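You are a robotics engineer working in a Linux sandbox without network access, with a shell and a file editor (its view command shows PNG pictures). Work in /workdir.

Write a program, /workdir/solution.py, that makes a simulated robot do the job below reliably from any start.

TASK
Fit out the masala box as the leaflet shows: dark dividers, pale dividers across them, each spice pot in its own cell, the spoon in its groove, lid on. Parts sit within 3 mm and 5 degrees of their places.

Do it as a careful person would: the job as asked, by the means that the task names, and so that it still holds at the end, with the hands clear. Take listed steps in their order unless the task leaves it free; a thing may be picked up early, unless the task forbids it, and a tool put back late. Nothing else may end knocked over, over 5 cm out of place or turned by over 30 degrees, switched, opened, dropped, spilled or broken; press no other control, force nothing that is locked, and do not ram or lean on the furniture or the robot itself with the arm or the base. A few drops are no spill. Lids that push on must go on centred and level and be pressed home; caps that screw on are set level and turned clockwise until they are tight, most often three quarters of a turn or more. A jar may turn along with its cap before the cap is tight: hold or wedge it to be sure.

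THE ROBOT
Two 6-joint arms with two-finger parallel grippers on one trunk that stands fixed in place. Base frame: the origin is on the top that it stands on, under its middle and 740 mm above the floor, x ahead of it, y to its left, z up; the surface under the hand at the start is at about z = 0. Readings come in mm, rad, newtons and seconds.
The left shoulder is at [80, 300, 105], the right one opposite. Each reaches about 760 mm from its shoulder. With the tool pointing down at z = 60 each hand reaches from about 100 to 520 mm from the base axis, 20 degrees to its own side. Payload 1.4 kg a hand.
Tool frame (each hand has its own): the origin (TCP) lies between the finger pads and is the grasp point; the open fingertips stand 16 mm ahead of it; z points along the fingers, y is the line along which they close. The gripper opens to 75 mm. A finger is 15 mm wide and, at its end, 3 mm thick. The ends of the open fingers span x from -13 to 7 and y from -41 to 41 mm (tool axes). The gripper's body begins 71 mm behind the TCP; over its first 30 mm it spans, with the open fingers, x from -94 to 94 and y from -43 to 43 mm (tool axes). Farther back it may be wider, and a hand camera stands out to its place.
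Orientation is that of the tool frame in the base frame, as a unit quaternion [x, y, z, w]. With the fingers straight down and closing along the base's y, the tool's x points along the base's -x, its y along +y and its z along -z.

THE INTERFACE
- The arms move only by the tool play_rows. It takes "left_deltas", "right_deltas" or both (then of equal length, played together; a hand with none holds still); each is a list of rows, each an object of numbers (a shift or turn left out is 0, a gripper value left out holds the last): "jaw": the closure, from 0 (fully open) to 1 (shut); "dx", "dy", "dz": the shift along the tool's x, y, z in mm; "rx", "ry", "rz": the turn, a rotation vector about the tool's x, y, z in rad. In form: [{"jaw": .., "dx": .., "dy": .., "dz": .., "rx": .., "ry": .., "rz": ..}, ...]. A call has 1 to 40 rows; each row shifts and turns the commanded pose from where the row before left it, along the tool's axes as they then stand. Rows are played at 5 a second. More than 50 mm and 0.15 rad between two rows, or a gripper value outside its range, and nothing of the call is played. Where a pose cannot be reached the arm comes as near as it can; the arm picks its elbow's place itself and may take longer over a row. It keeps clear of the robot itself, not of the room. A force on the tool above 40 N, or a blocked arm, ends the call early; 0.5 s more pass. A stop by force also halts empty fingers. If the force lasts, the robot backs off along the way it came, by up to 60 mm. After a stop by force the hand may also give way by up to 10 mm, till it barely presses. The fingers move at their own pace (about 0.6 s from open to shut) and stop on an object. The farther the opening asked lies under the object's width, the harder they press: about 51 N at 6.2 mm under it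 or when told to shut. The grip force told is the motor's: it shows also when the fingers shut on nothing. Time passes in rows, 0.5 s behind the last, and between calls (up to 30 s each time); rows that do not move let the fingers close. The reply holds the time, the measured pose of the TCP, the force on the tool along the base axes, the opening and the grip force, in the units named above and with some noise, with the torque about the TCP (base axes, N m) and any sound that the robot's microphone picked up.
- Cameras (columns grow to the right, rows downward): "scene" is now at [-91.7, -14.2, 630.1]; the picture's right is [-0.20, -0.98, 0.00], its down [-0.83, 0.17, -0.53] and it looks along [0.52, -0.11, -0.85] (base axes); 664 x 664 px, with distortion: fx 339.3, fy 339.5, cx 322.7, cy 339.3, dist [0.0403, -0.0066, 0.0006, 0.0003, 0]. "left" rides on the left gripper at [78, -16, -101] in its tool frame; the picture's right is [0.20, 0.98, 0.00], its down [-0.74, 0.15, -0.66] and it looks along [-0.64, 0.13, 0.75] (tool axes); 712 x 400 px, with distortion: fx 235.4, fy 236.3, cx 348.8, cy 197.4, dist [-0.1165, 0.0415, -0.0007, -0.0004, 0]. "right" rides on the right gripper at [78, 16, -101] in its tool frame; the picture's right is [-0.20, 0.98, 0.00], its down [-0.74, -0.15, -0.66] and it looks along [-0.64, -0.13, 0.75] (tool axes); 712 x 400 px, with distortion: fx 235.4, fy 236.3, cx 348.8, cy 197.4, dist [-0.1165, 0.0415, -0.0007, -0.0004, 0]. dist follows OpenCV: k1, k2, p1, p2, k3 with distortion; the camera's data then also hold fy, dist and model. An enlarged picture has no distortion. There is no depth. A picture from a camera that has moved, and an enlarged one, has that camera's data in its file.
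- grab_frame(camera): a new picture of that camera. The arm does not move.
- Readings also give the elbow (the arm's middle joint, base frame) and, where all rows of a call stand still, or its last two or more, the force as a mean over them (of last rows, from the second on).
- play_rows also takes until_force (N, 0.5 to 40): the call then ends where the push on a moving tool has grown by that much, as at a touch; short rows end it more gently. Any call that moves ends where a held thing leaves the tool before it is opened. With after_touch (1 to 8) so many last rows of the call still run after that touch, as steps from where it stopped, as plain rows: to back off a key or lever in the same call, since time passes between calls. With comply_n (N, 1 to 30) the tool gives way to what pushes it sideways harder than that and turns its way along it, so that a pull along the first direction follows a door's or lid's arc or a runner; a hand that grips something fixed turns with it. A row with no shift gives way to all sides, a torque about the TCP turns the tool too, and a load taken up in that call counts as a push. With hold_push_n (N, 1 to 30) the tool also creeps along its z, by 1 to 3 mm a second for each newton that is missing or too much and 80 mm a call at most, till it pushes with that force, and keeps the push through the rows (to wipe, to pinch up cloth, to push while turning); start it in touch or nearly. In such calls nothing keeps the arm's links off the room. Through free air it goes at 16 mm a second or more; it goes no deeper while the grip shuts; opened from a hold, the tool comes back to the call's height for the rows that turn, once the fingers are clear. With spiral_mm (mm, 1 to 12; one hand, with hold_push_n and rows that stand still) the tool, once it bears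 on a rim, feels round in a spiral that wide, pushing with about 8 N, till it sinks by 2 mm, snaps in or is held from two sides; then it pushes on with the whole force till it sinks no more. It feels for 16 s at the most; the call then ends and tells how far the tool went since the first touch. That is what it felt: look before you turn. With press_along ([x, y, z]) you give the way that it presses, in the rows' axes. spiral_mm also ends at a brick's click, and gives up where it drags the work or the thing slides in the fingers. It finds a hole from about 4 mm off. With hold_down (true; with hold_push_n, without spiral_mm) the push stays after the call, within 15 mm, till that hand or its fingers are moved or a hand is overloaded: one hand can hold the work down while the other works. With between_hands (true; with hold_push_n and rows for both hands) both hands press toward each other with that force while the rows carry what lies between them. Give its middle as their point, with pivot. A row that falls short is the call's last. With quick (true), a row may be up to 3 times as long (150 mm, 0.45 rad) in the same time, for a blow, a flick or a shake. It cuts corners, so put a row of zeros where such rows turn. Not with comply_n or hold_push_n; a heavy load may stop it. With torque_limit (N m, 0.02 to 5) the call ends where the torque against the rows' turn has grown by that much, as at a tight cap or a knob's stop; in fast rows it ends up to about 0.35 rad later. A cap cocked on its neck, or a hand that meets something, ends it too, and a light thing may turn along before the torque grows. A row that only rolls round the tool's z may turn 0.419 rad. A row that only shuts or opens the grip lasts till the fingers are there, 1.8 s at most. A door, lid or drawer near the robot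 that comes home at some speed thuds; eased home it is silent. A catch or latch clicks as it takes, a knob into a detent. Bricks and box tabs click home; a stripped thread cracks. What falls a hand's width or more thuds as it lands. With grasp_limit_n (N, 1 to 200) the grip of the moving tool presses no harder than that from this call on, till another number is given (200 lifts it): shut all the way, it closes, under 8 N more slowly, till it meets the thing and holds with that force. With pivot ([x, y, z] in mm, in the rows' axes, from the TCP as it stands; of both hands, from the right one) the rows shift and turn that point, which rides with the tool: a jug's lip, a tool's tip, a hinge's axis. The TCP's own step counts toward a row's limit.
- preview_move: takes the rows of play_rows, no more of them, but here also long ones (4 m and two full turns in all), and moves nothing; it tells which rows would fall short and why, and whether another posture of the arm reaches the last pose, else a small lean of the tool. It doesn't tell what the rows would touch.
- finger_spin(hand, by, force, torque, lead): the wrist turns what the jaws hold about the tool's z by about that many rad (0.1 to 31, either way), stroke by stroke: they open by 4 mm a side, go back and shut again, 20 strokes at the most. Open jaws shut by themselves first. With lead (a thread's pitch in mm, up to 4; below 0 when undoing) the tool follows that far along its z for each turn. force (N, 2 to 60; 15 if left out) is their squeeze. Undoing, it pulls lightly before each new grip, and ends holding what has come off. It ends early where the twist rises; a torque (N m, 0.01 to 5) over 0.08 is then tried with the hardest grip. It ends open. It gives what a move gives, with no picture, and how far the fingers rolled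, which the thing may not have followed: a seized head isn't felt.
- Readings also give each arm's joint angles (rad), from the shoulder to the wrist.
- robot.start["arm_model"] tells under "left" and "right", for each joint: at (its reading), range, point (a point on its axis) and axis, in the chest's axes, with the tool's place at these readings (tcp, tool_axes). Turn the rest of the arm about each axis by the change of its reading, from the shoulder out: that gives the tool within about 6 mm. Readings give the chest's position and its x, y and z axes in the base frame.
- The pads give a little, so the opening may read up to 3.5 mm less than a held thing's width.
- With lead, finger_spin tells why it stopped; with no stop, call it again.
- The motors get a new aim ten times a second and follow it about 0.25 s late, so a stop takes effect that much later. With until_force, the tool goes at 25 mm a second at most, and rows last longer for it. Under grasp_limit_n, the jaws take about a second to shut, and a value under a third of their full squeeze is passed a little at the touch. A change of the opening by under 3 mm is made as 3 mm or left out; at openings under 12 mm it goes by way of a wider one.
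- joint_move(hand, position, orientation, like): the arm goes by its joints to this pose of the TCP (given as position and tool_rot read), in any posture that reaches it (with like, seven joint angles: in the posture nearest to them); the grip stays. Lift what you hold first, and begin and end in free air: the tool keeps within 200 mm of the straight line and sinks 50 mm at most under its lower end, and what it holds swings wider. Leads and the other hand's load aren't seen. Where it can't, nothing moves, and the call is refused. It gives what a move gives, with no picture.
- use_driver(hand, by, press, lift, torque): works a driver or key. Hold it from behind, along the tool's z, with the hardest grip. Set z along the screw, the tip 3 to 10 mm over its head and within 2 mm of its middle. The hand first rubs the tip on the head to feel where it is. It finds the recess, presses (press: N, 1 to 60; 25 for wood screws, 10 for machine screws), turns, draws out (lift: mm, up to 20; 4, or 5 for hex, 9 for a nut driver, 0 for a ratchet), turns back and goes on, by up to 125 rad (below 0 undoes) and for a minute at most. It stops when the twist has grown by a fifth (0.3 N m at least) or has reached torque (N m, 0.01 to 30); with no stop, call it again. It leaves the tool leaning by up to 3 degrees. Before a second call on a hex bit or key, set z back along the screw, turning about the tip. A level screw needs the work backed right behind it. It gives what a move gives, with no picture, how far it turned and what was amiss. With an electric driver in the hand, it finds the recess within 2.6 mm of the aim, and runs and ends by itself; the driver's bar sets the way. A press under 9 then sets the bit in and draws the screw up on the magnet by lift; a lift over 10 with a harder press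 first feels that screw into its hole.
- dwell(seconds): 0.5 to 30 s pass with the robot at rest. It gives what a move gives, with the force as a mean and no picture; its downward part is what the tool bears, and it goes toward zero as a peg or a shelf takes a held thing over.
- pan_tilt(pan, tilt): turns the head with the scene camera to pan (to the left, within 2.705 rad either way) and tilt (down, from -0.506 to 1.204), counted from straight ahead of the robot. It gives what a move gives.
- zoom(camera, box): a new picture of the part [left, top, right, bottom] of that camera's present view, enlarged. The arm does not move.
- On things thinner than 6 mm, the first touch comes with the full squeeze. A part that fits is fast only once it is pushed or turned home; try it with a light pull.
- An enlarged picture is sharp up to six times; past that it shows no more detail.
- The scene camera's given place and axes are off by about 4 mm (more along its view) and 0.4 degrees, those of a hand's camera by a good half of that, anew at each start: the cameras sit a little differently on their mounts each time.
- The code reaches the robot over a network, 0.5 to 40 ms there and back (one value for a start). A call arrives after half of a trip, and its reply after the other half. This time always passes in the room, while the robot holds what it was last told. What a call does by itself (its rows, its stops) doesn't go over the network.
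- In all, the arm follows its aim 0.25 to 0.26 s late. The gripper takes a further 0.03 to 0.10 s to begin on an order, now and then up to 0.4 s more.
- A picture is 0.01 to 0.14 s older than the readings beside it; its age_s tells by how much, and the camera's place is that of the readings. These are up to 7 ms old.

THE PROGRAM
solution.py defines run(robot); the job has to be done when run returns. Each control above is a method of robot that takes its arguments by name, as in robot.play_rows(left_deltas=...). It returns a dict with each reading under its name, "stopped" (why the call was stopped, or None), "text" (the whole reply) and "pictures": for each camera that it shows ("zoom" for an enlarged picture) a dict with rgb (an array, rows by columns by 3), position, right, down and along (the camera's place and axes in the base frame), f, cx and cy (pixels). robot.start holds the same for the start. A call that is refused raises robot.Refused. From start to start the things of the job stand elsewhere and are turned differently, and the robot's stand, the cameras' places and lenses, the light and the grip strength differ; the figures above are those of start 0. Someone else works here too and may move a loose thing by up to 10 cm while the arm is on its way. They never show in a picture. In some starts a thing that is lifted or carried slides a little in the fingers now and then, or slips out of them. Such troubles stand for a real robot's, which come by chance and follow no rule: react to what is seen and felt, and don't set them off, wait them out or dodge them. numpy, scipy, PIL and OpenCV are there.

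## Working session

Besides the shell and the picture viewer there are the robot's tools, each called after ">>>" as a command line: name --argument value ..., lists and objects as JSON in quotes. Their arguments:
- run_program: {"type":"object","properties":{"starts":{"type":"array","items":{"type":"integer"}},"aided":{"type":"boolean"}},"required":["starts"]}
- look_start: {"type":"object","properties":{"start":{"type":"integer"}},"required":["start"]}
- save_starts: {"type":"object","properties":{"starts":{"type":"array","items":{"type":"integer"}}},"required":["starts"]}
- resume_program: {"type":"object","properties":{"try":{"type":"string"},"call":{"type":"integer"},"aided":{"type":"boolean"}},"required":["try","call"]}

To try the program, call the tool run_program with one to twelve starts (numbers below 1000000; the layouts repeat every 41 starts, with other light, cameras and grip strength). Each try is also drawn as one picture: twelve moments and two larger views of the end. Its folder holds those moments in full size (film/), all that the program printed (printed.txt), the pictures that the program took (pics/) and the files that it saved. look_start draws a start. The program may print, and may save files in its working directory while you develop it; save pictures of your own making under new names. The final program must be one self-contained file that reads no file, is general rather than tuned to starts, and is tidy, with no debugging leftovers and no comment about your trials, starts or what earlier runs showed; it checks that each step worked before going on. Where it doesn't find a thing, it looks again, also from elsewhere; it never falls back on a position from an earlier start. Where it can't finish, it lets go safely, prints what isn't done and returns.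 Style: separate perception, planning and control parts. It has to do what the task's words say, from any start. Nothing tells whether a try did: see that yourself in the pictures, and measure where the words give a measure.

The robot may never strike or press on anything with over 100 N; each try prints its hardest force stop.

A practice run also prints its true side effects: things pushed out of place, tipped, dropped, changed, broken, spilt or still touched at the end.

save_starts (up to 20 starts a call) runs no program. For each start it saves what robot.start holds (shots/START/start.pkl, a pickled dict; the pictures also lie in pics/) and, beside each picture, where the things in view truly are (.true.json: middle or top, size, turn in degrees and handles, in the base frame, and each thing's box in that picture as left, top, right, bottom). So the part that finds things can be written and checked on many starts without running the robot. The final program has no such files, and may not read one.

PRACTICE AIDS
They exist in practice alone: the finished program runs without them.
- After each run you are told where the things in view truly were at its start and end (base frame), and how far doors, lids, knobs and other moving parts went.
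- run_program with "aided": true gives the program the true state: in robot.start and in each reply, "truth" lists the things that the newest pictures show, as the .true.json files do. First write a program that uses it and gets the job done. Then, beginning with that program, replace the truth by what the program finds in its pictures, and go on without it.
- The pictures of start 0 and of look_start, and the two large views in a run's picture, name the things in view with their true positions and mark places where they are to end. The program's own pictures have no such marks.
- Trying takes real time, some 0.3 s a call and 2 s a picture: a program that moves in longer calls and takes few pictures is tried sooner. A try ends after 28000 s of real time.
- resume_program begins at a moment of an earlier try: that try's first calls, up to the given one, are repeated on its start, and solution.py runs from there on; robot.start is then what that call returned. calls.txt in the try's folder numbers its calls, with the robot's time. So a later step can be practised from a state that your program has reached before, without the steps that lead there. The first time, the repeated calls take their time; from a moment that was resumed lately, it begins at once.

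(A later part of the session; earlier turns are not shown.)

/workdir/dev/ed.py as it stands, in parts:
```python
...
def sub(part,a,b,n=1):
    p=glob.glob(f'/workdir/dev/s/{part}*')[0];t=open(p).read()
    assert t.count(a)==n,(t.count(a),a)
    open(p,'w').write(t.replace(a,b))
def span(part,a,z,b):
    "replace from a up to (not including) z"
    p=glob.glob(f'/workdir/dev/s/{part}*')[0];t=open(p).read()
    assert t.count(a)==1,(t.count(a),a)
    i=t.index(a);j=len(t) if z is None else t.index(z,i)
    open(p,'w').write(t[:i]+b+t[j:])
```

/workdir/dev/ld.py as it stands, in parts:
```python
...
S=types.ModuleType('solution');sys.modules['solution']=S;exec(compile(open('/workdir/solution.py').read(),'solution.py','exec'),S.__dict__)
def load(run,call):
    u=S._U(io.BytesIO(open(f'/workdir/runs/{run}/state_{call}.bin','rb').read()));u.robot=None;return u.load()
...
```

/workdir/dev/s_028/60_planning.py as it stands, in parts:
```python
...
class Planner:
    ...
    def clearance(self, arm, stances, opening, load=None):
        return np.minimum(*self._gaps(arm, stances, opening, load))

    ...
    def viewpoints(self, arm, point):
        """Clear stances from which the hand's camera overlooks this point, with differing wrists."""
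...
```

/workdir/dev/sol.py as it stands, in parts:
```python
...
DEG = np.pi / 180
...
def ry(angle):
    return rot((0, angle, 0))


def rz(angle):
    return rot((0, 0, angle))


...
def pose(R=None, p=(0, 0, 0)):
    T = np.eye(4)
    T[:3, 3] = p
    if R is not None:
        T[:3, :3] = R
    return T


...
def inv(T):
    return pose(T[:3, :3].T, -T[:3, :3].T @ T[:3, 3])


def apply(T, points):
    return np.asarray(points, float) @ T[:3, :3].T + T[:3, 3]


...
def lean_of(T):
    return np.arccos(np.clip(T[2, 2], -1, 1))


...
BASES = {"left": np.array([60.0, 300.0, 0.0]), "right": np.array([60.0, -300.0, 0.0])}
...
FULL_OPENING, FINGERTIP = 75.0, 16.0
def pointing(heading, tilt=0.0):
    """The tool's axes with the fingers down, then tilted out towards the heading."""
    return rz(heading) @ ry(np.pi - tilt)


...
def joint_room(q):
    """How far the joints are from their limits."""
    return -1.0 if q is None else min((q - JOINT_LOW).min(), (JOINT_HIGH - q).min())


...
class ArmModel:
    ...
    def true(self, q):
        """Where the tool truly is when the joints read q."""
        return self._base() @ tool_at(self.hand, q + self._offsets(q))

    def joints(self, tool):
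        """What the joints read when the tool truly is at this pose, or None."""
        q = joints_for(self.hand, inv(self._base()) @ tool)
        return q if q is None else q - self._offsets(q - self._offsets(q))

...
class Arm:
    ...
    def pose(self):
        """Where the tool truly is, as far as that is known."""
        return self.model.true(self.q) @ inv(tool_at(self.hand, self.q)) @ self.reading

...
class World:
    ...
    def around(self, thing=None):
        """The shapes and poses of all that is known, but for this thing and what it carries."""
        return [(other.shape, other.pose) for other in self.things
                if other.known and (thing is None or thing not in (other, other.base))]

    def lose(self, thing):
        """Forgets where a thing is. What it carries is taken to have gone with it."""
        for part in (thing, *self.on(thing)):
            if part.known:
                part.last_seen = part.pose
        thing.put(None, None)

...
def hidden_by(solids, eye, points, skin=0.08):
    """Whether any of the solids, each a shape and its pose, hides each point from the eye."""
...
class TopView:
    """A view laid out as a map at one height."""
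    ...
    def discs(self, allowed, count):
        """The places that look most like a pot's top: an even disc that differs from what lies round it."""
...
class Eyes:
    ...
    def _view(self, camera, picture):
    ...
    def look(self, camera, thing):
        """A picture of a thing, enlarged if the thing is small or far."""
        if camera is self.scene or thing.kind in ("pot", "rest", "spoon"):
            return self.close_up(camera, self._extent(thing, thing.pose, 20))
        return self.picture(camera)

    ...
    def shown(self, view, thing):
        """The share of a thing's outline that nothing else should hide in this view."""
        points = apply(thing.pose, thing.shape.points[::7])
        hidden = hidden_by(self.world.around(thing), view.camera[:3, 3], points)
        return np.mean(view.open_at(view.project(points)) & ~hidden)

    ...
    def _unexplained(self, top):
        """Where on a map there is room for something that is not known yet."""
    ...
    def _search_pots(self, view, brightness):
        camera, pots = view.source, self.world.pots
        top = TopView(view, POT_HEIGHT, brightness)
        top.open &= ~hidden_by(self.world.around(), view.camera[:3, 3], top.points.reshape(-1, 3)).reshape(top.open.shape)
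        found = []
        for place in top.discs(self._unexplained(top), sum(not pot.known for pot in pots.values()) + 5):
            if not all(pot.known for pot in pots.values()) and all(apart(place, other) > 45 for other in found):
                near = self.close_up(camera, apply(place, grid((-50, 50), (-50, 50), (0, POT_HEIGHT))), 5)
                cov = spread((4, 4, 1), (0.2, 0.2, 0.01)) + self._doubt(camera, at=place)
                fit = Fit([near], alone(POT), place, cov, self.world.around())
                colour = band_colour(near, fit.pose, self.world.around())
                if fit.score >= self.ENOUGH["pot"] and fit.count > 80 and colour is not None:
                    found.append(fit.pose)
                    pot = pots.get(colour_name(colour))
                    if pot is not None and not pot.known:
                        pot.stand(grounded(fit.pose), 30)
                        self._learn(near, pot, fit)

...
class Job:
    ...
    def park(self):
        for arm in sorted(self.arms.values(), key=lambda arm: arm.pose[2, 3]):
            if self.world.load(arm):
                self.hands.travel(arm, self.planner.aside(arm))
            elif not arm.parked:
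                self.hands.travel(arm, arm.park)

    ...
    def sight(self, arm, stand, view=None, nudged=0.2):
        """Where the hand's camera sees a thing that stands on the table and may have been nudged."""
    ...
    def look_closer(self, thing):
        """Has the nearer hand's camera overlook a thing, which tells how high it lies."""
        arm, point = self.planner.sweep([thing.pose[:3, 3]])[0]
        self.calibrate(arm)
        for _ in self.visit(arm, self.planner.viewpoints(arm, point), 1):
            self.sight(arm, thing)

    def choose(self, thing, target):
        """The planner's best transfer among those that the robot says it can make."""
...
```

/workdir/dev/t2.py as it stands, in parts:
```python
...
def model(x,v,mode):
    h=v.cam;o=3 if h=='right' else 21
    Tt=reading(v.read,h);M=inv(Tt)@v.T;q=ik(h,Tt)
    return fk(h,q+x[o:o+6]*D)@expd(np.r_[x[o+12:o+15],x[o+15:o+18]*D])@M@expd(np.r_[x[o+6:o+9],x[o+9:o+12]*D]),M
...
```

```bash
cd /workdir/dev; ls ../runs/028_start134/pics | awk 'NR>0' | grep -E "^(26[0-9]|27[0-9]|28[0-9])_" | grep png | tr '\n' ' '; sed -n 1,386p s/60_planning.py
```

```text
261_right.png 262_zoom.png 264_right.png 265_zoom.png 268_right.png 269_zoom.png 272_right.png 275_scene.png 276_zoom.png 281_zoom.png 283_zoom.png 288_scene.png 289_zoom.png 
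# ======================================================================================
# Planning
# ======================================================================================

@dataclass
class Handling:
    """How one kind of part is taken and set down."""

    width: float        # between the fingers
    top: float          # the height of what the fingers hold
    holds: tuple        # pairs, the best first: how far towards the camera it is held, and how far below that top
    approach: float     # the opening on the way down to it
    release: float      # the opening that lets it go
    hover: float        # how far over its place it clears everything
    entry: float        # how far over its place it begins to go in
    play: float         # how well it is lined up before that
    seated: float       # how far over its place it may be let go
    grips: tuple        # the hand's headings on it, in degrees
    turns: tuple        # the turns that leave it looking the same
    best_tilt: float = 0.0      # the hand's tilt, in degrees, from which the camera sees it best

    def grip(self, hold, heading, tilt):
        """The tool's pose in the part's frame."""
        R, (off_centre, depth) = pointing(heading, tilt), hold
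        lowest = (np.array([(8, 0, FINGERTIP), (-5, 0, FINGERTIP)]) @ R[2]).min()
        middle = -rz(heading)[:, 0] * max(0, off_centre - 7.4 * max(0, tilt)) - R @ (0, 0, 9)
        return pose(R, (*middle[:2], self.top - depth - lowest))


ALL_ROUND, BOTH_WAYS = tuple(range(0, 360, 15)), (0, 180)
HANDLING = {
    "dark": Handling(4, DIVIDER_HEIGHT, ((12, 17), (40, 14), (64, 14)), 22, 15, 38, 28, 1.1, 4.0, BOTH_WAYS, BOTH_WAYS, 23),
    "pale": Handling(4, DIVIDER_HEIGHT, ((12, 17), (62, 14)), 22, 15, 38, 28, 1.1, 4.0, BOTH_WAYS, BOTH_WAYS, 23),
    "pot": Handling(50, POT_HEIGHT, ((0, 14),), 75, 58, 50, 28, 1.6, 4.0, ALL_ROUND, ALL_ROUND),
    "spoon": Handling(9, 6, ((0, 6.5),), 32, 15, 36, 14, 1.6, 5.0, BOTH_WAYS, (0,)),
    "lid": Handling(20, 56, ((0, 17),), 50, 45, 46, 10, 1.2, 3.5, ALL_ROUND, BOTH_WAYS)}
SHALLOW_HOLD = (0, 9)         # for a pot that has fallen in among other things
PICK_HOVER = 48.0
SAG = 16.0                    # how much higher a load is carried, since the arm gives and the load may slide
# How near to its place a part has to be: by the task, to be left alone for good, and to be left until the next review.
ALLOWED, CLOSE, ROUGHLY = 3.0, 2.3, 4.5
TILTS = np.array([0, 8, 16, 23, 30, 36, 42, 47, 52, 56, 60, -10, -20, -30]) * DEG
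FLATTEST_IN_BOX = 45 * DEG    # a flatter hand has its camera too low to see into the box

HULLS = {"box": Shape([(-98, 98, -114, 114, 0, RIM)], step=50),
         "lid": Shape([(-98, 98, -114, 114, 0, 33)], drums=[(0, 0, 10, 33, 56)], step=50),
         "rack": Shape([(-88, 88, -50, 50, 0, 32)], step=50),
         "rest": Shape([(-56, 56, -15, 15, 0, 19)], step=50),
         "leaflet": Shape([(0, 70, -210, 210, 0, 300)], step=50), "pot": POT}
MAST = Shape([(-150, -70, -45, 45, 0, 700)], drums=[(-60, 0, 60, 0, 60)], step=200)
ARM_FOOT = Shape([(-36, 36, -100, 100, 0, 20)], drums=[(5, 0, 55, 0, 150)], step=200)
BEYOND_TABLE = 75.0


def raised(T, height):
    return shift(z=height) @ T


def over(tool, height):
    """The tool's pose at this height over another. A hand that is stretched out flat also draws back."""
    outward = tool[:2, 2]
    flatness = np.clip(7 * (np.hypot(*outward) - 0.7), 0, 1)
    return shift(*-outward * height * flatness, height) @ tool


def approach_opening(thing):
    how = HANDLING[thing.kind]
    cramped = thing.astray or isinstance(thing.base, Thing) and thing.base.kind == "box"
    return how.release if cramped else how.approach


def load_points(thing):
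    """Points on a carried thing, in its own frame."""
    if thing.kind == "pot":
        return np.vstack([circle(POT_RADIUS, z, 10) for z in (0, 21, POT_HEIGHT)])
    low, high = HULLS.get(thing.kind, thing.shape).bounds
    steps = [np.linspace(low[i], high[i], 2 + int((high[i] - low[i]) / 25)) for i in (0, 1)]
    return grid(*steps, (0, min(high[2], 33)))


def centred(thing, place):
    """A thing's place in the tool's frame once the fingers have closed on it and squared it."""
    axis = place[:3, 2] if thing.kind in ("pot", "lid") else None
    if axis is None:
        across = place[:3, 1] * np.sign(place[1, 1])
        turn = rot(np.cross(across, (0, 1, 0)))
    else:
        turn = rot(np.cross(axis, axis * (1, 0, 1)))
    held = apply(place, (0, 0, HANDLING[thing.kind].top - 8))
    return pose(turn, held * (1, 0, 1)) @ shift(*-held) @ place


def misfit(thing, at, place):
    """How far a thing's farthest point lies beside its place, and how high its highest foot stands over it."""
    off = inv(place) @ at
    if thing.kind == "pot":
        return np.hypot(*off[:2, 3]), off[2, 3] + POT_RADIUS * np.sin(lean_of(off))
    feet = grid(*thing.shape.bounds.T[:2], [0])
    moved = apply(off, feet) - feet
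    return np.abs(moved[:, :2]).max(), moved[:, 2].max()


def in_place(thing, base, target, within):
    if thing.base is not base or not thing.known:
        return False
    off = min((inv(target @ flat(0, 0, turn * DEG)) @ thing.place for turn in HANDLING[thing.kind].turns),
              key=lambda off: abs(yaw_of(off)))
    turned = thing.kind != "pot" and abs(yaw_of(off)) > 3.5 * DEG
    return np.linalg.norm(off[:3, 3]) < within and lean_of(off) < 4 * DEG and not turned


class Transfer:
    """One arm's way to take a thing and to set it down at target, a pose in the frame of base."""

    def __init__(self, cost, arm, grip, base, target):
        self.cost, self.arm, self.grip, self.base, self.target = cost, arm, grip, base, target

    @property
    def endwise(self):
        """Whether the fingers take the thing by its top and its bottom."""
        return abs(self.grip[2, 1]) > 0.7

    @property
    def goal(self):
        return self.target if self.base is None else self.base.pose @ self.target


class Planner:
    def __init__(self, world, arms):
        self.world, self.arms = world, arms
        self.barred = {arm: [] for arm in arms.values()}

    # ---- room ----

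    def _obstacles(self):
        """The things that stand in the way, each with a shape that covers it."""
        for thing in self.world.things:
            if thing.known and not isinstance(thing.base, Arm):
                if thing.kind in ("rack", "rest") and not self.world.on(thing):
                    yield thing, thing.shape
                elif thing.kind in HULLS or thing.base is None:
                    yield thing, HULLS.get(thing.kind, thing.shape)

    def _gaps(self, arm, stances, opening, load=None, touching=()):
        """For each stance, a tool pose with its joints: the least gap to the surroundings, and to the robot itself.

        The fingers may be in among the things given as touching. The other arm is taken to be parked.
        """
        fingers, body = finger_points(opening), body_balls(arm.hand)
        carried = np.zeros((0, 3)) if load is None else apply(load.place, load_points(load))
        hand = np.vstack([fingers, carried, body[:, :3]])
        links_at = np.array([arm_balls(arm.hand, q) for _, q in stances])
        points = np.concatenate([[apply(T, hand) for T, _ in stances], links_at[..., :3]], 1)
        radii = np.r_[np.zeros(len(fingers)), np.full(len(carried), SAG / 2), body[:, 3], links_at[0, :, 3]]
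        index = np.arange(len(radii))
        is_finger, is_link = index < len(fingers), index >= len(hand)
        flattened = points.reshape(-1, 3)

        def gaps_to(shape, T):
            return shape.distance(apply(inv(T), flattened)).reshape(points.shape[:2]) - radii

        outer = np.where(is_finger & bool(touching), np.inf, points[..., 2] - radii)
        outer = np.minimum(outer, self.world.inside_table(flattened).reshape(outer.shape) + BEYOND_TABLE - radii)
        for thing, hull in self._obstacles():
            outer = np.minimum(outer, np.where(is_finger & (thing in touching), np.inf, gaps_to(hull, thing.pose)))
        inner = gaps_to(MAST, np.eye(4))
        for other in self.arms.values():
            inner = np.minimum(inner, np.where(is_link & (other is arm), np.inf, gaps_to(ARM_FOOT, shift(*BASES[other.hand]))))
            if other is arm:
                balls, counted = links_at[:, None, :2], ~is_link
            else:
                body = body_balls(other.hand)
                body[:, :3] = apply(tool_at(other.hand, other.park), body[:, :3])
                balls, counted = np.vstack([arm_balls(other.hand, other.park), body])[None, None], True
            between_balls = np.linalg.norm(points[:, :, None] - balls[..., :3], axis=-1) - balls[..., 3]
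            inner = np.minimum(inner, np.where(counted, between_balls.min(2) - radii, np.inf))
        return outer.min(1), inner.min(1)

    def clearance(self, arm, stances, opening, load=None):
        return np.minimum(*self._gaps(arm, stances, opening, load))

    def bar(self, arm, tool):
        """Notes a tool pose at which the arm turned out not to be able to work."""
        q = arm.model.joints(tool)
        if q is not None:
            self.barred[arm].append(q)

    def _near_barred(self, arm, q):
        distances = np.array([np.linalg.norm(q - other) for other in self.barred[arm]])
        return np.inf if (distances < 0.06).any() else 8 * np.exp(-0.5 * (distances / 0.35) ** 2).sum()

    def strain(self, arm, tools, hover, opening, touching):
        """What speaks against working at each of these tool poses and over it; infinite where it cannot be done."""
        costs, stances = np.full(len(tools), np.inf), {}
        for i, T in enumerate(tools):
            if abs(T[2, 1]) < np.sin(15 * DEG) and joint_room(joints_for(arm.hand, T)) > -0.1:
                pair = [(at, arm.model.joints(at)) for at in (T, over(T, hover))]
                if min(joint_room(q) for _, q in pair) > 0.03:
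                    stances[i] = pair
        if stances:
            gaps = self._gaps(arm, sum(stances.values(), []), opening, touching=touching)
            for (i, pair), outer, inner in zip(stances.items(), *(part.reshape(-1, 2).min(1) for part in gaps)):
                room, elbow, q = min(joint_room(q) for _, q in pair), min(q[2] for _, q in pair), pair[0][1]
                if min(outer, inner) > 2.5:
                    costs[i] = (25 * max(0, 0.18 - room) + 6 * max(0, 0.8 - elbow) + 0.4 * abs(q[5]) + abs(q[4])
                                + 0.5 * max(0, 14 - outer) + 0.12 * max(0, 55 - inner) + self._near_barred(arm, q))
        return costs

    def _pick_costs(self, arm, thing, tools):
        return self.strain(arm, tools, PICK_HOVER, approach_opening(thing), (thing, thing.base))

    def _place_costs(self, arm, thing, base, tools):
        how = HANDLING[thing.kind]
        return self.strain(arm, tools, how.hover + 10, how.release, (thing, base))

    # ---- which arm, which grip ----

    def transfers(self, thing, start, base, target):
        """The best way for each arm that can take the thing from start to target, the best first."""
        how, best = HANDLING[thing.kind], {}
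        goal = target if base is None else base.pose @ target
        holds = how.holds + (SHALLOW_HOLD,) * (thing.astray and thing.kind == "pot")
        for arm, hold, tilt in itertools.product(self.arms.values(), holds, TILTS):
            awkward = (0.1 * abs(tilt / DEG - how.best_tilt) * (3 if how.best_tilt else 1) + (tilt < 0)
                       + (0.1 * max(0, abs(tilt) / DEG - 25)) ** 2 + 0.16 * (hold[0] - holds[0][0])
                       + 4 * (hold is SHALLOW_HOLD))
            if arm in best and best[arm].cost < awkward or base is not None and tilt > FLATTEST_IN_BOX:
                continue
            grips = {heading: how.grip(hold, heading * DEG, tilt) for heading in how.grips}
            picks = dict(zip(grips, self._pick_costs(arm, thing, [start @ grip for grip in grips.values()])))
            if min(picks.values()) == np.inf:
                continue
            places = dict(zip(grips, self._place_costs(arm, thing, base, [goal @ grip for grip in grips.values()])))
            cost, heading, turn = min((awkward + picks[h] + places[(h + turn) % 360], h, turn)
                                      for h in how.grips for turn in how.turns)
            if cost < (best[arm].cost if arm in best else np.inf):
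                best[arm] = Transfer(cost, arm, grips[heading], base, target @ flat(0, 0, turn * DEG))
        return sorted(best.values(), key=lambda transfer: transfer.cost)

    def pairing(self, things, targets):
        """Gives each of some things that are alike the target that suits it."""
        def cost(thing, target):
            options = thing.known and self.transfers(thing, thing.pose, self.world.box, target)
            return options[0].cost if options else 1e3
        return min((list(zip(things, order)) for order in itertools.permutations(targets)),
                   key=lambda pairs: sum(cost(*pair) for pair in pairs))

    def free_spots(self, thing):
        """Places on the table with room for this thing, well apart, those in reach of both arms first."""
        spots = grid(np.arange(100, 660, 20), np.arange(-700, 701, 20), [10])
        gaps = np.min([hull.distance(apply(inv(other.pose), spots)) for other, hull in self._obstacles() if other is not thing]
                      + [ARM_FOOT.distance(spots - base) - 50 for base in BASES.values()]
                      + [self.world.inside_table(spots) - 30], 0) - thing.radius
        spots, gaps, chosen = spots[gaps > 5, :2], gaps[gaps > 5], []
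        for spot in spots[np.argsort(np.hypot(spots[:, 0] - 230, 1.3 * spots[:, 1]) - 4 * np.minimum(gaps, 35))]:
            if all(np.hypot(*(spot - other)) > 55 for other in chosen):
                chosen.append(spot)
        return [flat(*spot) for spot in chosen]

    def _relays(self, thing, base, target):
        """Transfers to spots on the table from where the thing can go on to its target."""
        for spot in self.free_spots(thing):
            first = apart(spot, thing.pose) > 60 and self.transfers(thing, thing.pose, None, spot)
            onward = first and self.transfers(thing, spot, base, target)
            if onward:
                first[0].cost = max(first[0].cost, onward[0].cost) + 5
                yield first[0]

    def landings(self, arm, thing, grip, lie=UPRIGHT):
        """Transfers of a thing in this grip to spots on the table; lie is the pose over the spot at which it is let go."""
        for spot in self.free_spots(thing):
            targets = [spot @ flat(0, 0, turn * DEG) @ lie for turn in ALL_ROUND]
            costs = self._place_costs(arm, thing, None, [target @ grip for target in targets])
            if costs.min() < np.inf:
                yield Transfer(costs.min(), arm, grip, None, targets[costs.argmin()])

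    def _fallen(self, pot, arm, tools, turn, extra):
        """Transfers that take a fallen pot at the first of these tool poses that will do, turn it, and let it go."""
        picks = self._pick_costs(arm, pot, tools) + 6 * np.arange(len(tools))
        if picks.min() < np.inf:
            lie = pose(turn @ pot.pose[:3, :3])
            lie = raised(lie, -apply(lie, load_points(pot))[:, 2].min())
            for transfer in itertools.islice(self.landings(arm, pot, inv(pot.pose) @ tools[picks.argmin()], lie), 4):
                transfer.cost += picks.min() + extra
                yield transfer

    def _rightings(self, pot):
        """Transfers that help a fallen pot up: to its foot, from its head to its side, or out into the open."""
        middle, lean = apply(pot.pose, (0, 0, POT_HEIGHT / 2)), lean_of(pot.pose)
        upward = pot.pose[:3, 2] * np.sign(pot.pose[2, 2])
        azimuths = [np.arctan2(*pot.pose[1::-1, 2])] if lean < 170 * DEG else np.array(ALL_ROUND[::3]) * DEG
        for arm, azimuth, (side, flattest) in itertools.product(self.arms.values(), azimuths, ((1, 55), (-1, 40))):
            for slant in (40, 30, 15, 0):
                R = pointing(azimuth + (side < 0) * np.pi, -side * slant * DEG)
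                left = max(0, lean - (slant + flattest) * DEG)
                if left < 37 * DEG or lean > 130 * DEG and left < 115 * DEG:
                    tools = [pose(R, middle + along * upward - R @ (0, 0, 7)) for along in (0, 8, 15)]
                    yield from self._fallen(pot, arm, tools, rot(rz(azimuth)[:, 1] * (left - lean)), 15 * left)
            for tilt in (0, 16, 30) if abs(lean - 90 * DEG) < 15 * DEG else ():
                R = pointing(azimuth + side * np.pi / 2, tilt * DEG)
                tools = [pose(R, middle + (0, 0, up) - R @ (0, 0, 9)) for up in (10, 18)]
                yield from self._fallen(pot, arm, tools, np.eye(3), 25)

    def next_transfer(self, thing, base, target):
        """The transfer to make now: straight to the target, or first to a spot from where that is easier."""
        lean, options = lean_of(thing.pose), []
        if lean < 60 * DEG:
            options += self.transfers(thing, thing.pose, base, target)
            if thing.kind in ("pot", "lid") and (not options or options[0].cost > 13):
                options += itertools.islice(self._relays(thing, base, target), 5)
        if thing.kind == "pot" and lean > 25 * DEG and not options:
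            options += self._rightings(thing)
        if not options:
            raise Trouble(f"no arm can bring the {thing.name} to its place")
        return min(options, key=lambda transfer: transfer.cost)

    # ---- ways ----

    def _way(self, arm, end, load, rise, pull):
        """Stances from here to the joints given, lifted by rise and drawn in by pull as far as the joints allow."""
        here, there = arm.pose, arm.model.true(end)
        count = int(max(np.abs(end - arm.q).max() / 0.1, (np.linalg.norm(there[:3, 3] - here[:3, 3]) + 2 * rise) / 25)) + 2
        lowest, stances = min(here[2, 3], there[2, 3]), []
        rise = rise and max(rise, min(abs(here[2, 3] - there[2, 3]), 120))
        level = load is not None and max(lean_of(T @ load.place) for T in (here, there)) < 15 * DEG
        for part in np.linspace(0, 1, count + 1)[1:-1]:
            hump = min(1.0, 5 * min(part, 1 - part))
            q = arm.q + (end - arm.q) * part * part * (3 - 2 * part)
            T = arm.model.true(q)
            if level:
                up = (T @ load.place)[:3, 2]
                T[:3, :3] = rot(np.cross(up, (0, 0, 1)) * min(1.0, 2 * hump)) @ T[:3, :3]
            T[:3, 3] -= rz(q[0])[:, 0] * pull * hump
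            T[2, 3] = max(T[2, 3], lowest + rise * hump)
            q = arm.model.joints_toward(q, T)
            stances.append((arm.model.true(q), q))
        return [(here, arm.q), *stances, (there, end)]

    def routes(self, arm, end):
        """Lists of joint angles along ways to these: first those with room to spare, then the tight ones."""
        load, tight = self.world.load(arm), []
        for rise, pull in ((25, 0), (0, 0), (55, 0), (25, 70), (100, 0), (70, 130), (70, -90), (170, 50), (170, -120)):
            stances = self._way(arm, end, load, rise, pull)
            gaps = self.clearance(arm, stances, max(arm.opening, 60 * (load is None)), load)
            from_start, to_end = (np.array([np.linalg.norm(T[:3, 3] - stances[i][0][:3, 3]) for T, _ in stances])
                                  for i in (0, -1))
            wanted = np.minimum(18, np.minimum(gaps[0] + 0.15 * from_start, gaps[-1] + 0.15 * to_end) - 3)
            lack, route = (wanted - gaps).max(), [q for _, q in stances[1:]]
            if lack <= 0:
                yield route
            elif lack < 12:
                tight.append((lack, route))
        yield from (route for _, route in sorted(tight, key=lambda entry: entry[0]))

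    def aside(self, arm):
        """The stance in which a loaded arm keeps its load upright and is least in the way."""
        load, options = self.world.load(arm), []
        for swing, far in itertools.product(np.arange(-60, 61, 20) * DEG, (260, 340, 420)):
            R = rz(swing - arm.q[0]) @ arm.pose[:3, :3]
            T = pose(R, BASES[arm.hand] + rz(swing)[:, 0] * far + (0, 0, 150))
            q = arm.model.joints(T)
            if joint_room(q) > 0.03 and self.clearance(arm, [(T, q)], arm.opening, load)[0] > 25:
                options.append((abs(T[1, 3]) - 0.5 * T[0, 3], q))
        return max(options, key=lambda option: option[0])[1] if options else arm.q

    def sweep(self, likely):
        """Pairs of an arm and a point for it to overlook: first the likely points, then the whole table."""
        pairs = [(min(self.arms.values(), key=lambda arm: np.linalg.norm(point - BASES[arm.hand])), point) for point in likely]
        return pairs + [(arm, BASES[arm.hand] + rz(swing * DEG)[:, 0] * far) for arm in self.arms.values()
                        for swing, far in ((0, 560), (50, 520), (100, 330), (0, 330), (-50, 520), (-100, 330))]

    def viewpoints(self, arm, point):
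        """Clear stances from which the hand's camera overlooks this point, with differing wrists."""
        way = point[:2] - BASES[arm.hand][:2]
        azimuth, far = np.arctan2(way[1], way[0]), np.hypot(*way)
        for roll, height, back in ((0, 200, 110), (45, 150, 70), (-45, 150, 70), (0, 130, 60), (25, 230, 160)):
            for tilt in (12, 20, 30, 40):
                R = rz(azimuth) @ ry(-tilt * DEG) @ pointing(roll * DEG)
                ahead = rz(azimuth + 0.6 * roll * DEG)[:, 0] * (back + 2.5 * (tilt - 12))
                T = pose(R, BASES[arm.hand] + rz(azimuth)[:, 0] * np.clip(far, 330, 560) - ahead + (0, 0, height))
                q = arm.model.joints(T)
                if joint_room(q) > 0.05 and self.clearance(arm, [(T, q)], FULL_OPENING)[0] > 35:
                    yield q
                    break
```

```bash
cd /workdir/dev; ls ../runs/028_start134/pics | wc -l; ls ../runs/028_start134/pics | grep scene | tr '\n' ' '; cat ld.py; cat s/45_search.py
```

```text
1038
000_scene.json 000_scene.png 005_scene.json 005_scene.png 036_scene.json 036_scene.png 046_scene.json 046_scene.png 055_scene.json 055_scene.png 172_scene.json 172_scene.png 275_scene.json 275_scene.png 288_scene.json 288_scene.png 315_scene.json 315_scene.png 342_scene.json 342_scene.png 369_scene.json 369_scene.png 396_scene.json 396_scene.png 423_scene.json 423_scene.png 450_scene.json 450_scene.png 733_scene.json 733_scene.png 840_scene.json 840_scene.png 848_scene.json 848_scene.png 903_scene.json 903_scene.png 940_scene.json 940_scene.png 973_scene.json 973_scene.png import sys,pickle,glob,io,time,numpy as np,types
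S=types.ModuleType('solution');sys.modules['solution']=S;exec(compile(open('/workdir/solution.py').read(),'solution.py','exec'),S.__dict__)
def load(run,call):
    u=S._U(io.BytesIO(open(f'/workdir/runs/{run}/state_{call}.bin','rb').read()));u.robot=None;return u.load()
np.set_printoptions(precision=2,suppress=True,linewidth=200)

# ======================================================================================
# Perception: finding the parts from afar, by their colours on a top-down map
# ======================================================================================

# Red and blue against green, and brightness, all as logarithms. The pots' bands are counted from the table beside them.
POT_COLOURS = {"yellow": (0.52, -1.3, -0.1), "red": (1.27, -0.09, -1.23), "green": (0.04, -0.62, -0.14),
               "black": (0.29, -0.03, -1.22), "white": (0.24, -0.01, 0.08), "brown": (0.55, -0.3, -0.69),
               "orange": (0.88, -0.69, -0.69), "pink": (0.81, 0.22, -0.59), "beige": (0.34, -0.23, -0.1)}
KNOB_COLOUR, SPOON_COLOUR = (0.5, -1.1, -0.2), (0.38, -0.34, -0.05)
MATERIALS = {"wood": ((0.36, -0.29, -0.7), (0.17, 0.17, 0.6)), "pale": ((0.15, -0.34, 0.1), (0.17, 0.17, 0.35)),
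             "dark": ((0.1, -0.12, -1.2), (0.25, 0.25, 0.45)), "paper": ((0.02, -0.07, 0.35), (0.09, 0.09, 0.4))}


def table_colour(view):
    """The commonest chroma in front of the robot, and the brightness that goes with it."""
    pixels = view.project(grid(np.arange(0, 600, 8), np.arange(-500, 500, 8), [0]))
    logs = sample(view.logs, pixels[None, view.open_at(pixels)])[0]
    tints = chroma(logs)
    counts, reds, blues = np.histogram2d(*tints.T, bins=50, range=((-1, 1), (-1, 1)))
    red, blue = np.unravel_index(cv2.blur(counts, (3, 3)).argmax(), counts.shape)
    alike = np.hypot(*(tints - (reds[red] + 0.02, blues[blue] + 0.02)).T) < 0.1
    return np.median(tints[alike], 0), np.median(logs[alike, 1])


def frame_of(x, y, width):
    """The four strips that lie round a rectangle of these half sizes."""
    return [(-x - width, x + width, s * y, s * (y + width)) for s in (-1, 1)] + \
           [(s * x, s * (x + width), -y, y) for s in (-1, 1)]


def pattern_of(thing, world):
    """How a thing looks from above: the height to look at, and strips that show or lack a material."""
    if thing.kind == "box":
        return 20, [("wood", 1.0, frame_of(76, 92, 16)), ("foreign", 0.7, [(-70, 70, -85, 85)]),
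                    ("wood", -0.7, frame_of(110, 126, 12))]
    if thing.kind == "lid":
        return 24, [("wood", 1.0, frame_of(86, 102, 12)), ("wood", -0.3, frame_of(112, 128, 10)),
                    ("wood", -1.0, [(-62, 62, 22, 78), (-62, 62, -78, -22)])]
    if thing.kind == "leaflet":
        return 0, [("paper", 1.0, [(3, 110, -195, 195)]), ("paper", -1.0, [(-30, -6, -210, 210)]),
                   ("paper", -0.5, [(-20, 70, 235, 265), (-20, 70, -265, -235)])]
    if thing.kind == "rack":
        strips = [(part.kind, 0.3, [(-85, 85, part.place[1, 3] - 5, part.place[1, 3] + 5)]) for part in world.on(thing)]
        return 20, strips + [("foreign", 0.5, [(-50, 50, -45, 45)]), ("foreign", -0.5, frame_of(100, 62, 10))]
    if thing.kind == "rest":
        return 12, [("pale", 1.0, [(-52, 52, -4, 4)]), ("foreign", 0.3, [(-38, 38, -11, 11)]),
                    ("foreign", -1.0, frame_of(64, 24, 10))]
    raise ValueError(thing.kind)


class TopView:
    """A view laid out as a map at one height."""

    CELL, LOW, HIGH = 3.0, np.array([-200.0, -850.0]), np.array([950.0, 900.0])

    def __init__(self, view, z, brightness):
        x, y = np.meshgrid(*(np.arange(a, b, self.CELL) for a, b in zip(self.LOW, self.HIGH)))
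        self.points = np.stack([x, y, np.full_like(x, z)], -1)
        pixels = view.project(self.points)
        logs = sample(view.logs, pixels)
        self.open = view.open_at(pixels)
        self.colour = np.dstack([chroma(logs), logs[..., 1] - brightness])
        self.foreign = sample(view.foreign, pixels)[..., 0]

    def material(self, name):
        if name == "foreign":
            share = self.foreign
        else:
            middle, width = MATERIALS[name]
            share = np.exp(-0.5 * (((self.colour - middle) / width) ** 2).sum(-1))
        return np.where(self.open, share, 0.3).astype(np.float32)

    def table_points(self):
        """The outline of the largest patch of the table's colour."""
        bare = cv2.morphologyEx((self.open & (self.foreign < 0.1)).astype(np.uint8), cv2.MORPH_OPEN, np.ones((5, 5)))
        _, labels, stats, _ = cv2.connectedComponentsWithStats(bare)
        large = 1 + np.flatnonzero(stats[1:, cv2.CC_STAT_AREA] * self.CELL ** 2 > 100 ** 2)
        return self.points[np.isin(labels, large)][:, :2]

    def _peaks(self, scores, count, gap):
        scores = scores.copy()
        for _ in range(count):
            row, column = np.unravel_index(scores.argmax(), scores.shape)
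            yield scores[row, column], row, column
            cv2.circle(scores, (int(column), int(row)), int(gap / self.CELL), -9, -1)

    def places(self, pattern, allowed, count=3):
        """The poses at which a pattern fits best."""
        reach = int(1.42 * max(np.abs(strips).max() for _, _, strips in pattern) / self.CELL) + 1
        offsets = np.stack(np.meshgrid(*[np.arange(-reach, reach + 1) * self.CELL] * 2), -1)
        maps = {name: self.material(name) for name, _, _ in pattern}
        yaws, scores = np.arange(0, 360, 6) * DEG, []
        for yaw in yaws:
            x, y = np.moveaxis(offsets @ rz(yaw)[:2, :2], -1, 0)
            kernels = dict.fromkeys(maps, 0.0)
            for name, weight, strips in pattern:
                inside = np.any([((x - a) * (x - b) <= 0) & ((y - c) * (y - d) <= 0) for a, b, c, d in strips], 0)
                kernels[name] = kernels[name] + weight * inside / inside.sum()
            scores.append(sum(cv2.filter2D(maps[name], -1, kernels[name].astype(np.float32)) for name in maps))
        best, which = np.where(allowed, np.max(scores, 0), -9).astype(np.float32), np.argmax(scores, 0)
        return [flat(*self.points[row, column, :2], yaws[which[row, column]])
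                for _, row, column in self._peaks(best, count, 30)]

    def discs(self, allowed, count):
        """The places that look most like a pot's top: an even disc that differs from what lies round it."""
        offsets = np.arange(-12, 13) * self.CELL
        radius = np.hypot(*np.meshgrid(offsets, offsets))
        disc, ring = (((a <= radius) & (radius <= b)).astype(np.float32) for a, b in ((0, 17), (28, 35)))
        disc, ring = disc / disc.sum(), ring / ring.sum()
        colour = (self.colour * (1, 1, 0.6)).astype(np.float32)
        inner = cv2.filter2D(colour, -1, disc)
        uneven = np.sqrt(np.maximum(cv2.filter2D(colour ** 2, -1, disc) - inner ** 2, 0).sum(-1))
        foreign = self.material("foreign")
        scores = cv2.filter2D(foreign, -1, disc) - cv2.filter2D(foreign, -1, ring) - 1.5 * uneven
        peaks = self._peaks(np.where(allowed & self.open, scores, -9).astype(np.float32), count, 36)
        return [flat(*self.points[row, column, :2]) for score, row, column in peaks if score > 0.05]

    def patches(self, colour, table_chroma, size, weights, count):
        """The points where a patch of about this size has most of a colour."""
        off = (self.colour - np.r_[table_chroma, 0.15] - colour) / (2 * colour_scatter(colour))
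        share = np.exp(-0.5 * (off ** 2).sum(-1)) * self.open * weights
        scores = cv2.GaussianBlur(share.astype(np.float32), (0, 0), size / self.CELL)
        return [self.points[row, column] for score, row, column in self._peaks(scores, count, 45) if score > 0.01]


def band_colour(view, pot, others):
    """The colour of the band of a pot at this pose, or None where too little shows. Its top may glare."""
    eye = view.camera[:3, 3]
    band = np.vstack([circle(25.5, z, 48) for z in (11, 15, 21, 25)])
    sight = apply(inv(pot), eye) - band
    band = apply(pot, band[(band * sight)[:, :2].sum(1) > 0.12 * 25.5 * np.linalg.norm(sight, axis=1)])
    table = np.vstack([circle(radius, 0, 40) for radius in (38, 46, 54, 62)]) + pot[:3, 3] * (1, 1, 0)
    band, table = (view.project(points)[view.open_at(view.project(points)) & ~hidden_by(others, eye, points)]
                   for points in (band, table))
    table = table[view.foreign[tuple(table.astype(int).T[::-1])] < 0.1]
    if min(len(band), len(table)) < 8:
        return None
    logs = np.median(sample(view.logs, band[None])[0], 0) - np.median(sample(view.logs, table[None])[0], 0)
    return np.r_[chroma(logs), logs[1]]


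def colour_scatter(colour):
    """By how much the looks of a colour differ from one light to another."""
    return np.r_[0.03 + (0.07, 0.11) * np.abs(np.subtract(colour, POT_COLOURS["white"]))[:2], 0.14]


def colour_name(colour):
    """The pot whose band has this colour, or None if that is not plain."""
    (gap, name), (next_gap, _) = sorted((np.linalg.norm((colour - band) / colour_scatter(band)), name)
                                        for name, band in POT_COLOURS.items())[:2]
    log(f'   colour {name} {colour * 100} gaps {gap:.1f} {next_gap:.1f}')
    return name if gap < 5.5 and next_gap - gap > 0.8 else None


def fit_any_way(view, thing, marks, others):
    """The best fit of a loose part, however it lies, with its middle, knob or bowl near one of these points."""
    if thing.kind == "pot":
        mark, beside, turn, flips = shift(z=POT_HEIGHT / 2), 7, 0.01, [np.eye(4), pose(rx(np.pi))]
        attitudes = [rz(i * 2 * np.pi / count) @ ry(lean * DEG)
                     for lean, count in ((0, 1), (42, 8), (90, 12), (180, 1)) for i in range(count)]
    else:
        mark, round_to = (shift(z=50), 180) if thing.kind == "lid" else (shift(45, 0, 4), 360)
        beside, turn, flips = 3, 5, [np.eye(4)]
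        attitudes = [rz(yaw * DEG) for yaw in range(0, round_to, 10)]

    def fit(at, beside, lean):
        sight = np.r_[apply(inv(at), view.camera[:3, 3]), 0, 0, 0]
        cov = spread(beside, (lean, lean, turn)) + np.outer(sight, sight) * 12 ** 2 / (sight @ sight)
        return Fit([view], alone(thing.shape), at @ inv(mark), adjoint(mark) @ cov @ adjoint(mark).T, others, 150)

    def merit(fit):
        return fit.score * min(1.0, fit.count / 250) ** 0.25

    fits = [fit(pose(R, point), beside, 9) for point in marks for R in attitudes]
    for _ in range(2):
        fits.sort(key=merit, reverse=True)
        fits = fits[:1] + [fit(rough.pose @ mark @ flip, 3, 4) for rough in fits[:3] for flip in flips]
    return max(fits, key=merit)
```

View /workdir/runs/028_start134/pics/288_scene.png

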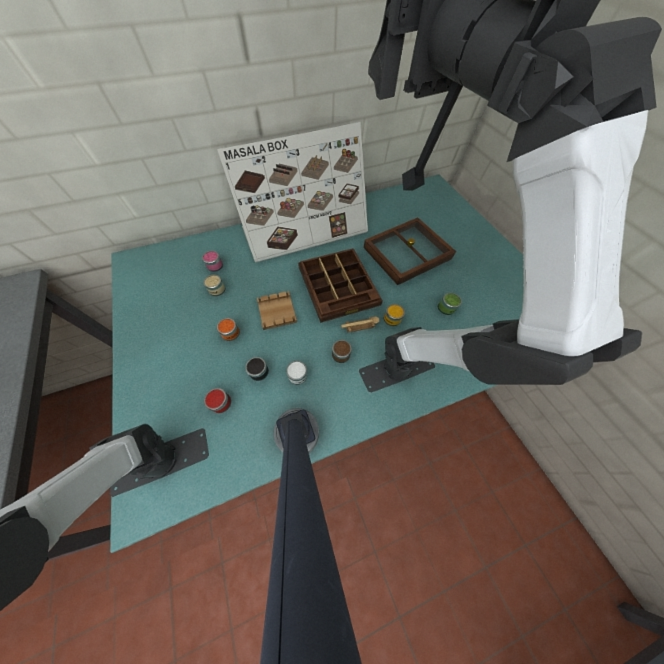

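```bash
cd /workdir/dev; cat > t134.py <<'E'
from ld import *
import json,cv2
job=load('028_start134',250)
if isinstance(job,tuple): job=job[0]
w=job.world; e=job.eyes
j=json.load(open('/workdir/runs/028_start134/pics/288_scene.json'))
pic=dict(j); pic['rgb']=cv2.imread('/workdir/runs/028_start134/pics/288_scene.png')[...,::-1].copy()
print(j.keys())
for a in job.arms.values():
    a.q=a.park.copy() if hasattr(a.park,'copy') else a.park
w.lose(w.pots['yellow'])
v=e._view(e.scene,pic)
top=S.TopView(v,S.POT_HEIGHT,e.brightness)
un=e._unexplained(top)
hid=S.hidden_by(w.around(),v.camera[:3,3],top.points.reshape(-1,3)).reshape(top.open.shape)
r=int((-363-top.LOW[1])/3);c=int((203-top.LOW[0])/3)
print(top.open[r-3:r+4,c-3:c+4].astype(int),un[r,c],hid[r,c])
top.open&=~hid
for p in top.discs(un,10): print(p[:3,3])
im=pic['rgb'][...,::-1].copy(); im[v.covered>0]//=2
cv2.imwrite('a.png',cv2.resize(im[200:420,280:520],None,fx=3,fy=3))
E
python3 t134.py; grep -n "class Arm\b" -A48 s/30_arms.py | tail -50
```

```text
dict_keys(['position', 'right', 'down', 'along', 'f', 'cx', 'cy', 'fy', 'dist', 'model', 'age_s'])
[[1 1 1 1 1 1 1]
 [1 1 1 1 1 1 1]
 [1 1 1 1 1 1 1]
 [1 1 1 1 1 1 1]
 [1 1 1 1 1 1 1]
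 [1 1 1 1 1 1 1]
 [1 1 1 1 1 1 1]] True False
[ 196. -229.    0.]
[ 187. -283.    0.]
[547.  77.   0.]
[  43. -217.    0.]
[ -8. 389.   0.]
[ 196. -364.    0.]
[451.  89.   0.]
[ 304. -433.    0.]
[ 436. -412.    0.]
[ 394. -418.    0.]
131:class Arm:
132-    """One arm as it was last read, what it was last told, and its camera."""
133-
134-    def __init__(self, hand, start, estimate):
135-        self.hand, self.model = hand, ArmModel(hand, estimate)
136-        self.read(start)
137-        self.camera = HandCamera(start["pictures"][hand], self)
138-        self.aim, self.aim_sure = self.reading, False
139-        self.park = np.r_[self.q[0], -30 * DEG, 74 * DEG, 46 * DEG, 0, 0]
140-        self.calibrated = False
141-
142-    def read(self, reply):
143-        self.reading = pose(Rotation.from_quat(reply[f"{self.hand}_tool_rot"]).as_matrix(),
144-                            reply[f"{self.hand}_position"])
145-        angles, side = reply[f"{self.hand}_joint angles"], -1 if self.hand == "left" else 1
146-        self.q = np.array([side * angles[0], angles[1], angles[3], angles[4],
147-                           -side * (angles[5] - np.pi / 2), side * angles[6]])
148-        self.opening = reply[f"{self.hand}_opening"]
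149-        self.force = np.array(reply[f"{self.hand}_ft_force"], float)
150-
151-    @property
152-    def pose(self):
153-        """Where the tool truly is, as far as that is known."""
154-        return self.model.true(self.q) @ inv(tool_at(self.hand, self.q)) @ self.reading
155-
156-    @property
157-    def parked(self):
158-        return np.abs(self.q - self.park).max() < 0.1
159-
160-    def reading_at(self, tool):
161-        """What the tool's pose reads when it truly is at this pose."""
162-        q = self.model.joints(tool)
163-        if q is None:
164-            raise Trouble(f"the {self.hand} arm cannot reach that far")
165-        return tool_at(self.hand, q)
166-
```

```bash
cd /workdir/dev; cat > e.py <<'E'
from ed import *
span('60','''            for tilt in (12, 20, 30, 40):
                R = rz(azimuth) @ ry''','''                    yield q
''','''            for tilt, nearest in ((12, 330), (20, 330), (30, 330), (40, 330), (0, 250), (-12, 230)):
                R = rz(azimuth) @ ry(-tilt * DEG) @ pointing(roll * DEG)
                ahead = rz(azimuth + 0.6 * roll * DEG)[:, 0] * (back + 2.5 * (tilt - 12))
                T = pose(R, BASES[arm.hand] + rz(azimuth)[:, 0] * np.clip(far, nearest, 560) - ahead + (0, 0, height))
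                q, (_, down, depth) = arm.model.joints(T), apply(inv(T @ arm.camera.mount), point * (1, 1, 0))
                if down > -0.6 * depth and joint_room(q) > 0.05 and self.clearance(arm, [(T, q)], FULL_OPENING)[0] > 35:
''')
sub('80','''            self.sight(arm, thing)

    def choose''','''            view = self.eyes.look(arm.camera, thing)
            if self.eyes.shown(view, thing) > 0.5:
                self.sight(arm, thing, view)

    def choose''')
sub('50','sum(not pot.known for pot in pots.values()) + 5','max(sum(not pot.known for pot in pots.values()) + 5, 10)')
E
python3 e.py; cat ed.py; tail -18 s/60_planning.py; sh build.sh
cat > t135.py <<'E'
from ld import *
job=load('028_start134',250)
if isinstance(job,tuple): job=job[0]
arm=job.arms['right']
print(S.BASES)
for az in (-60,-25,0,40):
  for far in (110,140,180,220,260,300,400,560,700):
    p=S.BASES['right']+S.rz(az*S.DEG)[:,0]*far
    out=[]
    for q in job.planner.viewpoints(arm,p):
        T=arm.model.true(q); c=S.apply(S.inv(T@arm.camera.mount),p*(1,1,0))
        out.append((int(np.degrees(np.arctan2(c[0],c[2]))),int(np.degrees(np.arctan2(c[1],c[2]))),int(180-S.lean_of(T)/S.DEG)))
    print(az,far,out)
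E
python3 t135.py
```

```text
import glob
def sub(part,a,b,n=1):
    p=glob.glob(f'/workdir/dev/s/{part}*')[0];t=open(p).read()
    assert t.count(a)==n,(t.count(a),a)
    open(p,'w').write(t.replace(a,b))
def span(part,a,z,b):
    "replace from a up to (not including) z"
    p=glob.glob(f'/workdir/dev/s/{part}*')[0];t=open(p).read()
    assert t.count(a)==1,(t.count(a),a)
    i=t.index(a);j=len(t) if z is None else t.index(z,i)
    open(p,'w').write(t[:i]+b+t[j:])
        pairs = [(min(self.arms.values(), key=lambda arm: np.linalg.norm(point - BASES[arm.hand])), point) for point in likely]
        return pairs + [(arm, BASES[arm.hand] + rz(swing * DEG)[:, 0] * far) for arm in self.arms.values()
                        for swing, far in ((0, 560), (50, 520), (100, 330), (0, 330), (-50, 520), (-100, 330))]

    def viewpoints(self, arm, point):
        """Clear stances from which the hand's camera overlooks this point, with differing wrists."""
        way = point[:2] - BASES[arm.hand][:2]
        azimuth, far = np.arctan2(way[1], way[0]), np.hypot(*way)
        for roll, height, back in ((0, 200, 110), (45, 150, 70), (-45, 150, 70), (0, 130, 60), (25, 230, 160)):
            for tilt, nearest in ((12, 330), (20, 330), (30, 330), (40, 330), (0, 250), (-12, 230)):
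                R = rz(azimuth) @ ry(-tilt * DEG) @ pointing(roll * DEG)
                ahead = rz(azimuth + 0.6 * roll * DEG)[:, 0] * (back + 2.5 * (tilt - 12))
                T = pose(R, BASES[arm.hand] + rz(azimuth)[:, 0] * np.clip(far, nearest, 560) - ahead + (0, 0, height))
                q, (_, down, depth) = arm.model.joints(T), apply(inv(T @ arm.camera.mount), point * (1, 1, 0))
                if down > -0.6 * depth and joint_room(q) > 0.05 and self.clearance(arm, [(T, q)], FULL_OPENING)[0] > 35:
                    yield q
                    break

{'left': array([ 60., 300.,   0.]), 'right': array([  60., -300.,    0.])}
-60 110 [(-10, -54, 11), (45, -55, 11), (-46, -39, 11), (-24, -68, 11), (22, -48, 29)]
-60 140 [(-7, -48, 11), (37, -49, 11), (-39, -35, 11), (-16, -60, 11), (18, -43, 29)]
-60 180 [(-4, -40, 11), (27, -41, 11), (-29, -30, 11), (-9, -49, 11), (14, -37, 29)]
-60 220 [(-2, -33, 11), (18, -33, 11), (-20, -25, 11), (-5, -39, 11), (11, -32, 29)]
-60 260 [(0, -26, 11), (11, -26, 11), (-11, -21, 11), (-2, -29, 11), (8, -27, 29)]
-60 300 [(1, -20, 11), (5, -20, 11), (-3, -18, 11), (0, -21, 11), (6, -23, 29)]
-60 400 [(2, -16, 11), (2, -15, 11), (1, -15, 11), (1, -16, 11), (3, -16, 19)]
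-60 560 [(1, -19, 19), (4, -16, 19), (0, -15, 19), (1, -17, 19), (3, -16, 19)]
-60 700 [(4, -6, 19), (-7, -4, 19), (16, -9, 19), (4, -2, 19), (0, -5, 19)]
-25 110 [(-10, -54, 11), (45, -55, 11), (-46, -39, 11), (-24, -68, 11), (22, -48, 29)]
-25 140 [(-7, -48, 11), (37, -49, 11), (-39, -35, 11), (-16, -60, 11), (18, -43, 29)]
-25 180 [(-4, -40, 11), (27, -41, 11), (-29, -30, 11), (-9, -49, 11), (14, -37, 29)]
-25 220 [(-2, -33, 11), (18, -33, 11), (-20, -25, 11), (-5, -39, 11), (11, -32, 29)]
-25 260 [(0, -26, 11), (11, -26, 11), (-11, -21, 11), (-2, -29, 11), (8, -27, 29)]
-25 300 [(1, -20, 11), (5, -20, 11), (-3, -18, 11), (0, -21, 11), (6, -23, 29)]
-25 400 [(2, -16, 11), (2, -15, 11), (1, -15, 11), (1, -16, 11), (3, -16, 19)]
-25 560 [(1, -19, 19), (4, -16, 19), (0, -15, 19), (1, -17, 19), (3, -16, 19)]
-25 700 [(4, -6, 19), (-7, -4, 19), (16, -9, 19), (4, -2, 19), (0, -5, 19)]
0 110 [(-10, -54, 11), (45, -55, 11), (-46, -39, 11), (-24, -68, 11), (22, -48, 29)]
0 140 [(-7, -48, 11), (37, -49, 11), (-39, -35, 11), (-16, -60, 11), (18, -43, 29)]
0 180 [(-4, -40, 11), (27, -41, 11), (-29, -30, 11), (-9, -49, 11), (14, -37, 29)]
0 220 [(-2, -33, 11), (18, -33, 11), (-20, -25, 11), (-5, -39, 11), (11, -32, 29)]
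0 260 [(0, -26, 11), (11, -26, 11), (-11, -21, 11), (-2, -29, 11), (8, -27, 29)]
0 300 [(1, -20, 11), (5, -20, 11), (-3, -18, 11), (0, -21, 11), (6, -23, 29)]
0 400 [(2, -16, 11), (2, -15, 11), (1, -15, 11), (1, -16, 11), (3, -16, 19)]
0 560 [(1, -19, 19), (4, -16, 19), (0, -15, 19), (1, -17, 19), (3, -16, 19)]
0 700 [(4, -6, 19), (-7, -4, 19), (16, -9, 19), (4, -2, 19), (0, -5, 19)]
40 110 [(-10, -54, 11), (45, -55, 11), (-46, -39, 11), (-24, -68, 11), (22, -48, 29)]
40 140 [(-7, -48, 11), (37, -49, 11), (-39, -35, 11), (-16, -60, 11), (18, -43, 29)]
40 180 [(-4, -40, 11), (27, -41, 11), (-29, -30, 11), (-9, -49, 11), (14, -37, 29)]
40 220 [(-2, -33, 11), (18, -33, 11), (-20, -25, 11), (-5, -39, 11), (11, -32, 29)]
40 260 [(0, -26, 11), (11, -26, 11), (-11, -21, 11), (-2, -29, 11), (8, -27, 29)]
40 300 [(1, -20, 11), (5, -20, 11), (-3, -18, 11), (0, -21, 11), (6, -23, 29)]
40 400 [(2, -16, 11), (2, -15, 11), (1, -15, 11), (1, -16, 11), (3, -16, 19)]
40 560 [(1, -19, 19), (4, -16, 19), (0, -15, 19), (1, -17, 19), (3, -16, 19)]
40 700 [(4, -6, 19), (-7, -4, 19), (16, -9, 19), (4, -2, 19), (0, -5, 19)]
```

```bash
cd /workdir/dev; cat build.sh mk.py; python3 mk.py; python3 t135.py | awk 'NR>=11 && NR<=19'
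```

```text
#!/bin/sh
cd /workdir/dev; cat s/*.py > sol.py
# usage: mk.py [experiment.py] [run_dir call]   -> writes /workdir/solution.py (development build)
import sys,glob,base64,zlib
src=''.join(open(f).read() for f in sorted(glob.glob('/workdir/dev/s/*.py')))
open('/workdir/dev/sol.py','w').write(src)
out=src+open('/workdir/dev/hook.py').read()
if len(sys.argv)>1: out+='\n'+open(sys.argv[1]).read()
if len(sys.argv)>3:
    b=open(f'/workdir/runs/{sys.argv[2]}/state_{sys.argv[3]}.bin','rb').read()
    out+=f"\nSTATE={base64.b64encode(zlib.compress(b)).decode()!r},{sys.argv[3]}\n"
compile(out,'s','exec');open('/workdir/solution.py','w').write(out)
-25 110 [(-50, -25, 39)]
-25 140 [(-42, -28, 29)]
-25 180 [(8, -27, 0), (-29, -30, 11), (-2, -30, 0)]
-25 220 [(23, -30, 29), (-20, -25, 11), (0, -21, 0)]
-25 260 [(0, -26, 11), (11, -26, 11), (-11, -21, 11), (-2, -29, 11), (8, -27, 29)]
-25 300 [(1, -20, 11), (5, -20, 11), (-3, -18, 11), (0, -21, 11), (6, -23, 29)]
-25 400 [(2, -16, 11), (2, -15, 11), (1, -15, 11), (1, -16, 11), (3, -16, 19)]
-25 560 [(1, -19, 19), (4, -16, 19), (0, -15, 19), (1, -17, 19), (3, -16, 19)]
-25 700 [(4, -6, 19), (-7, -4, 19), (16, -9, 19), (4, -2, 19), (0, -5, 19)]
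```

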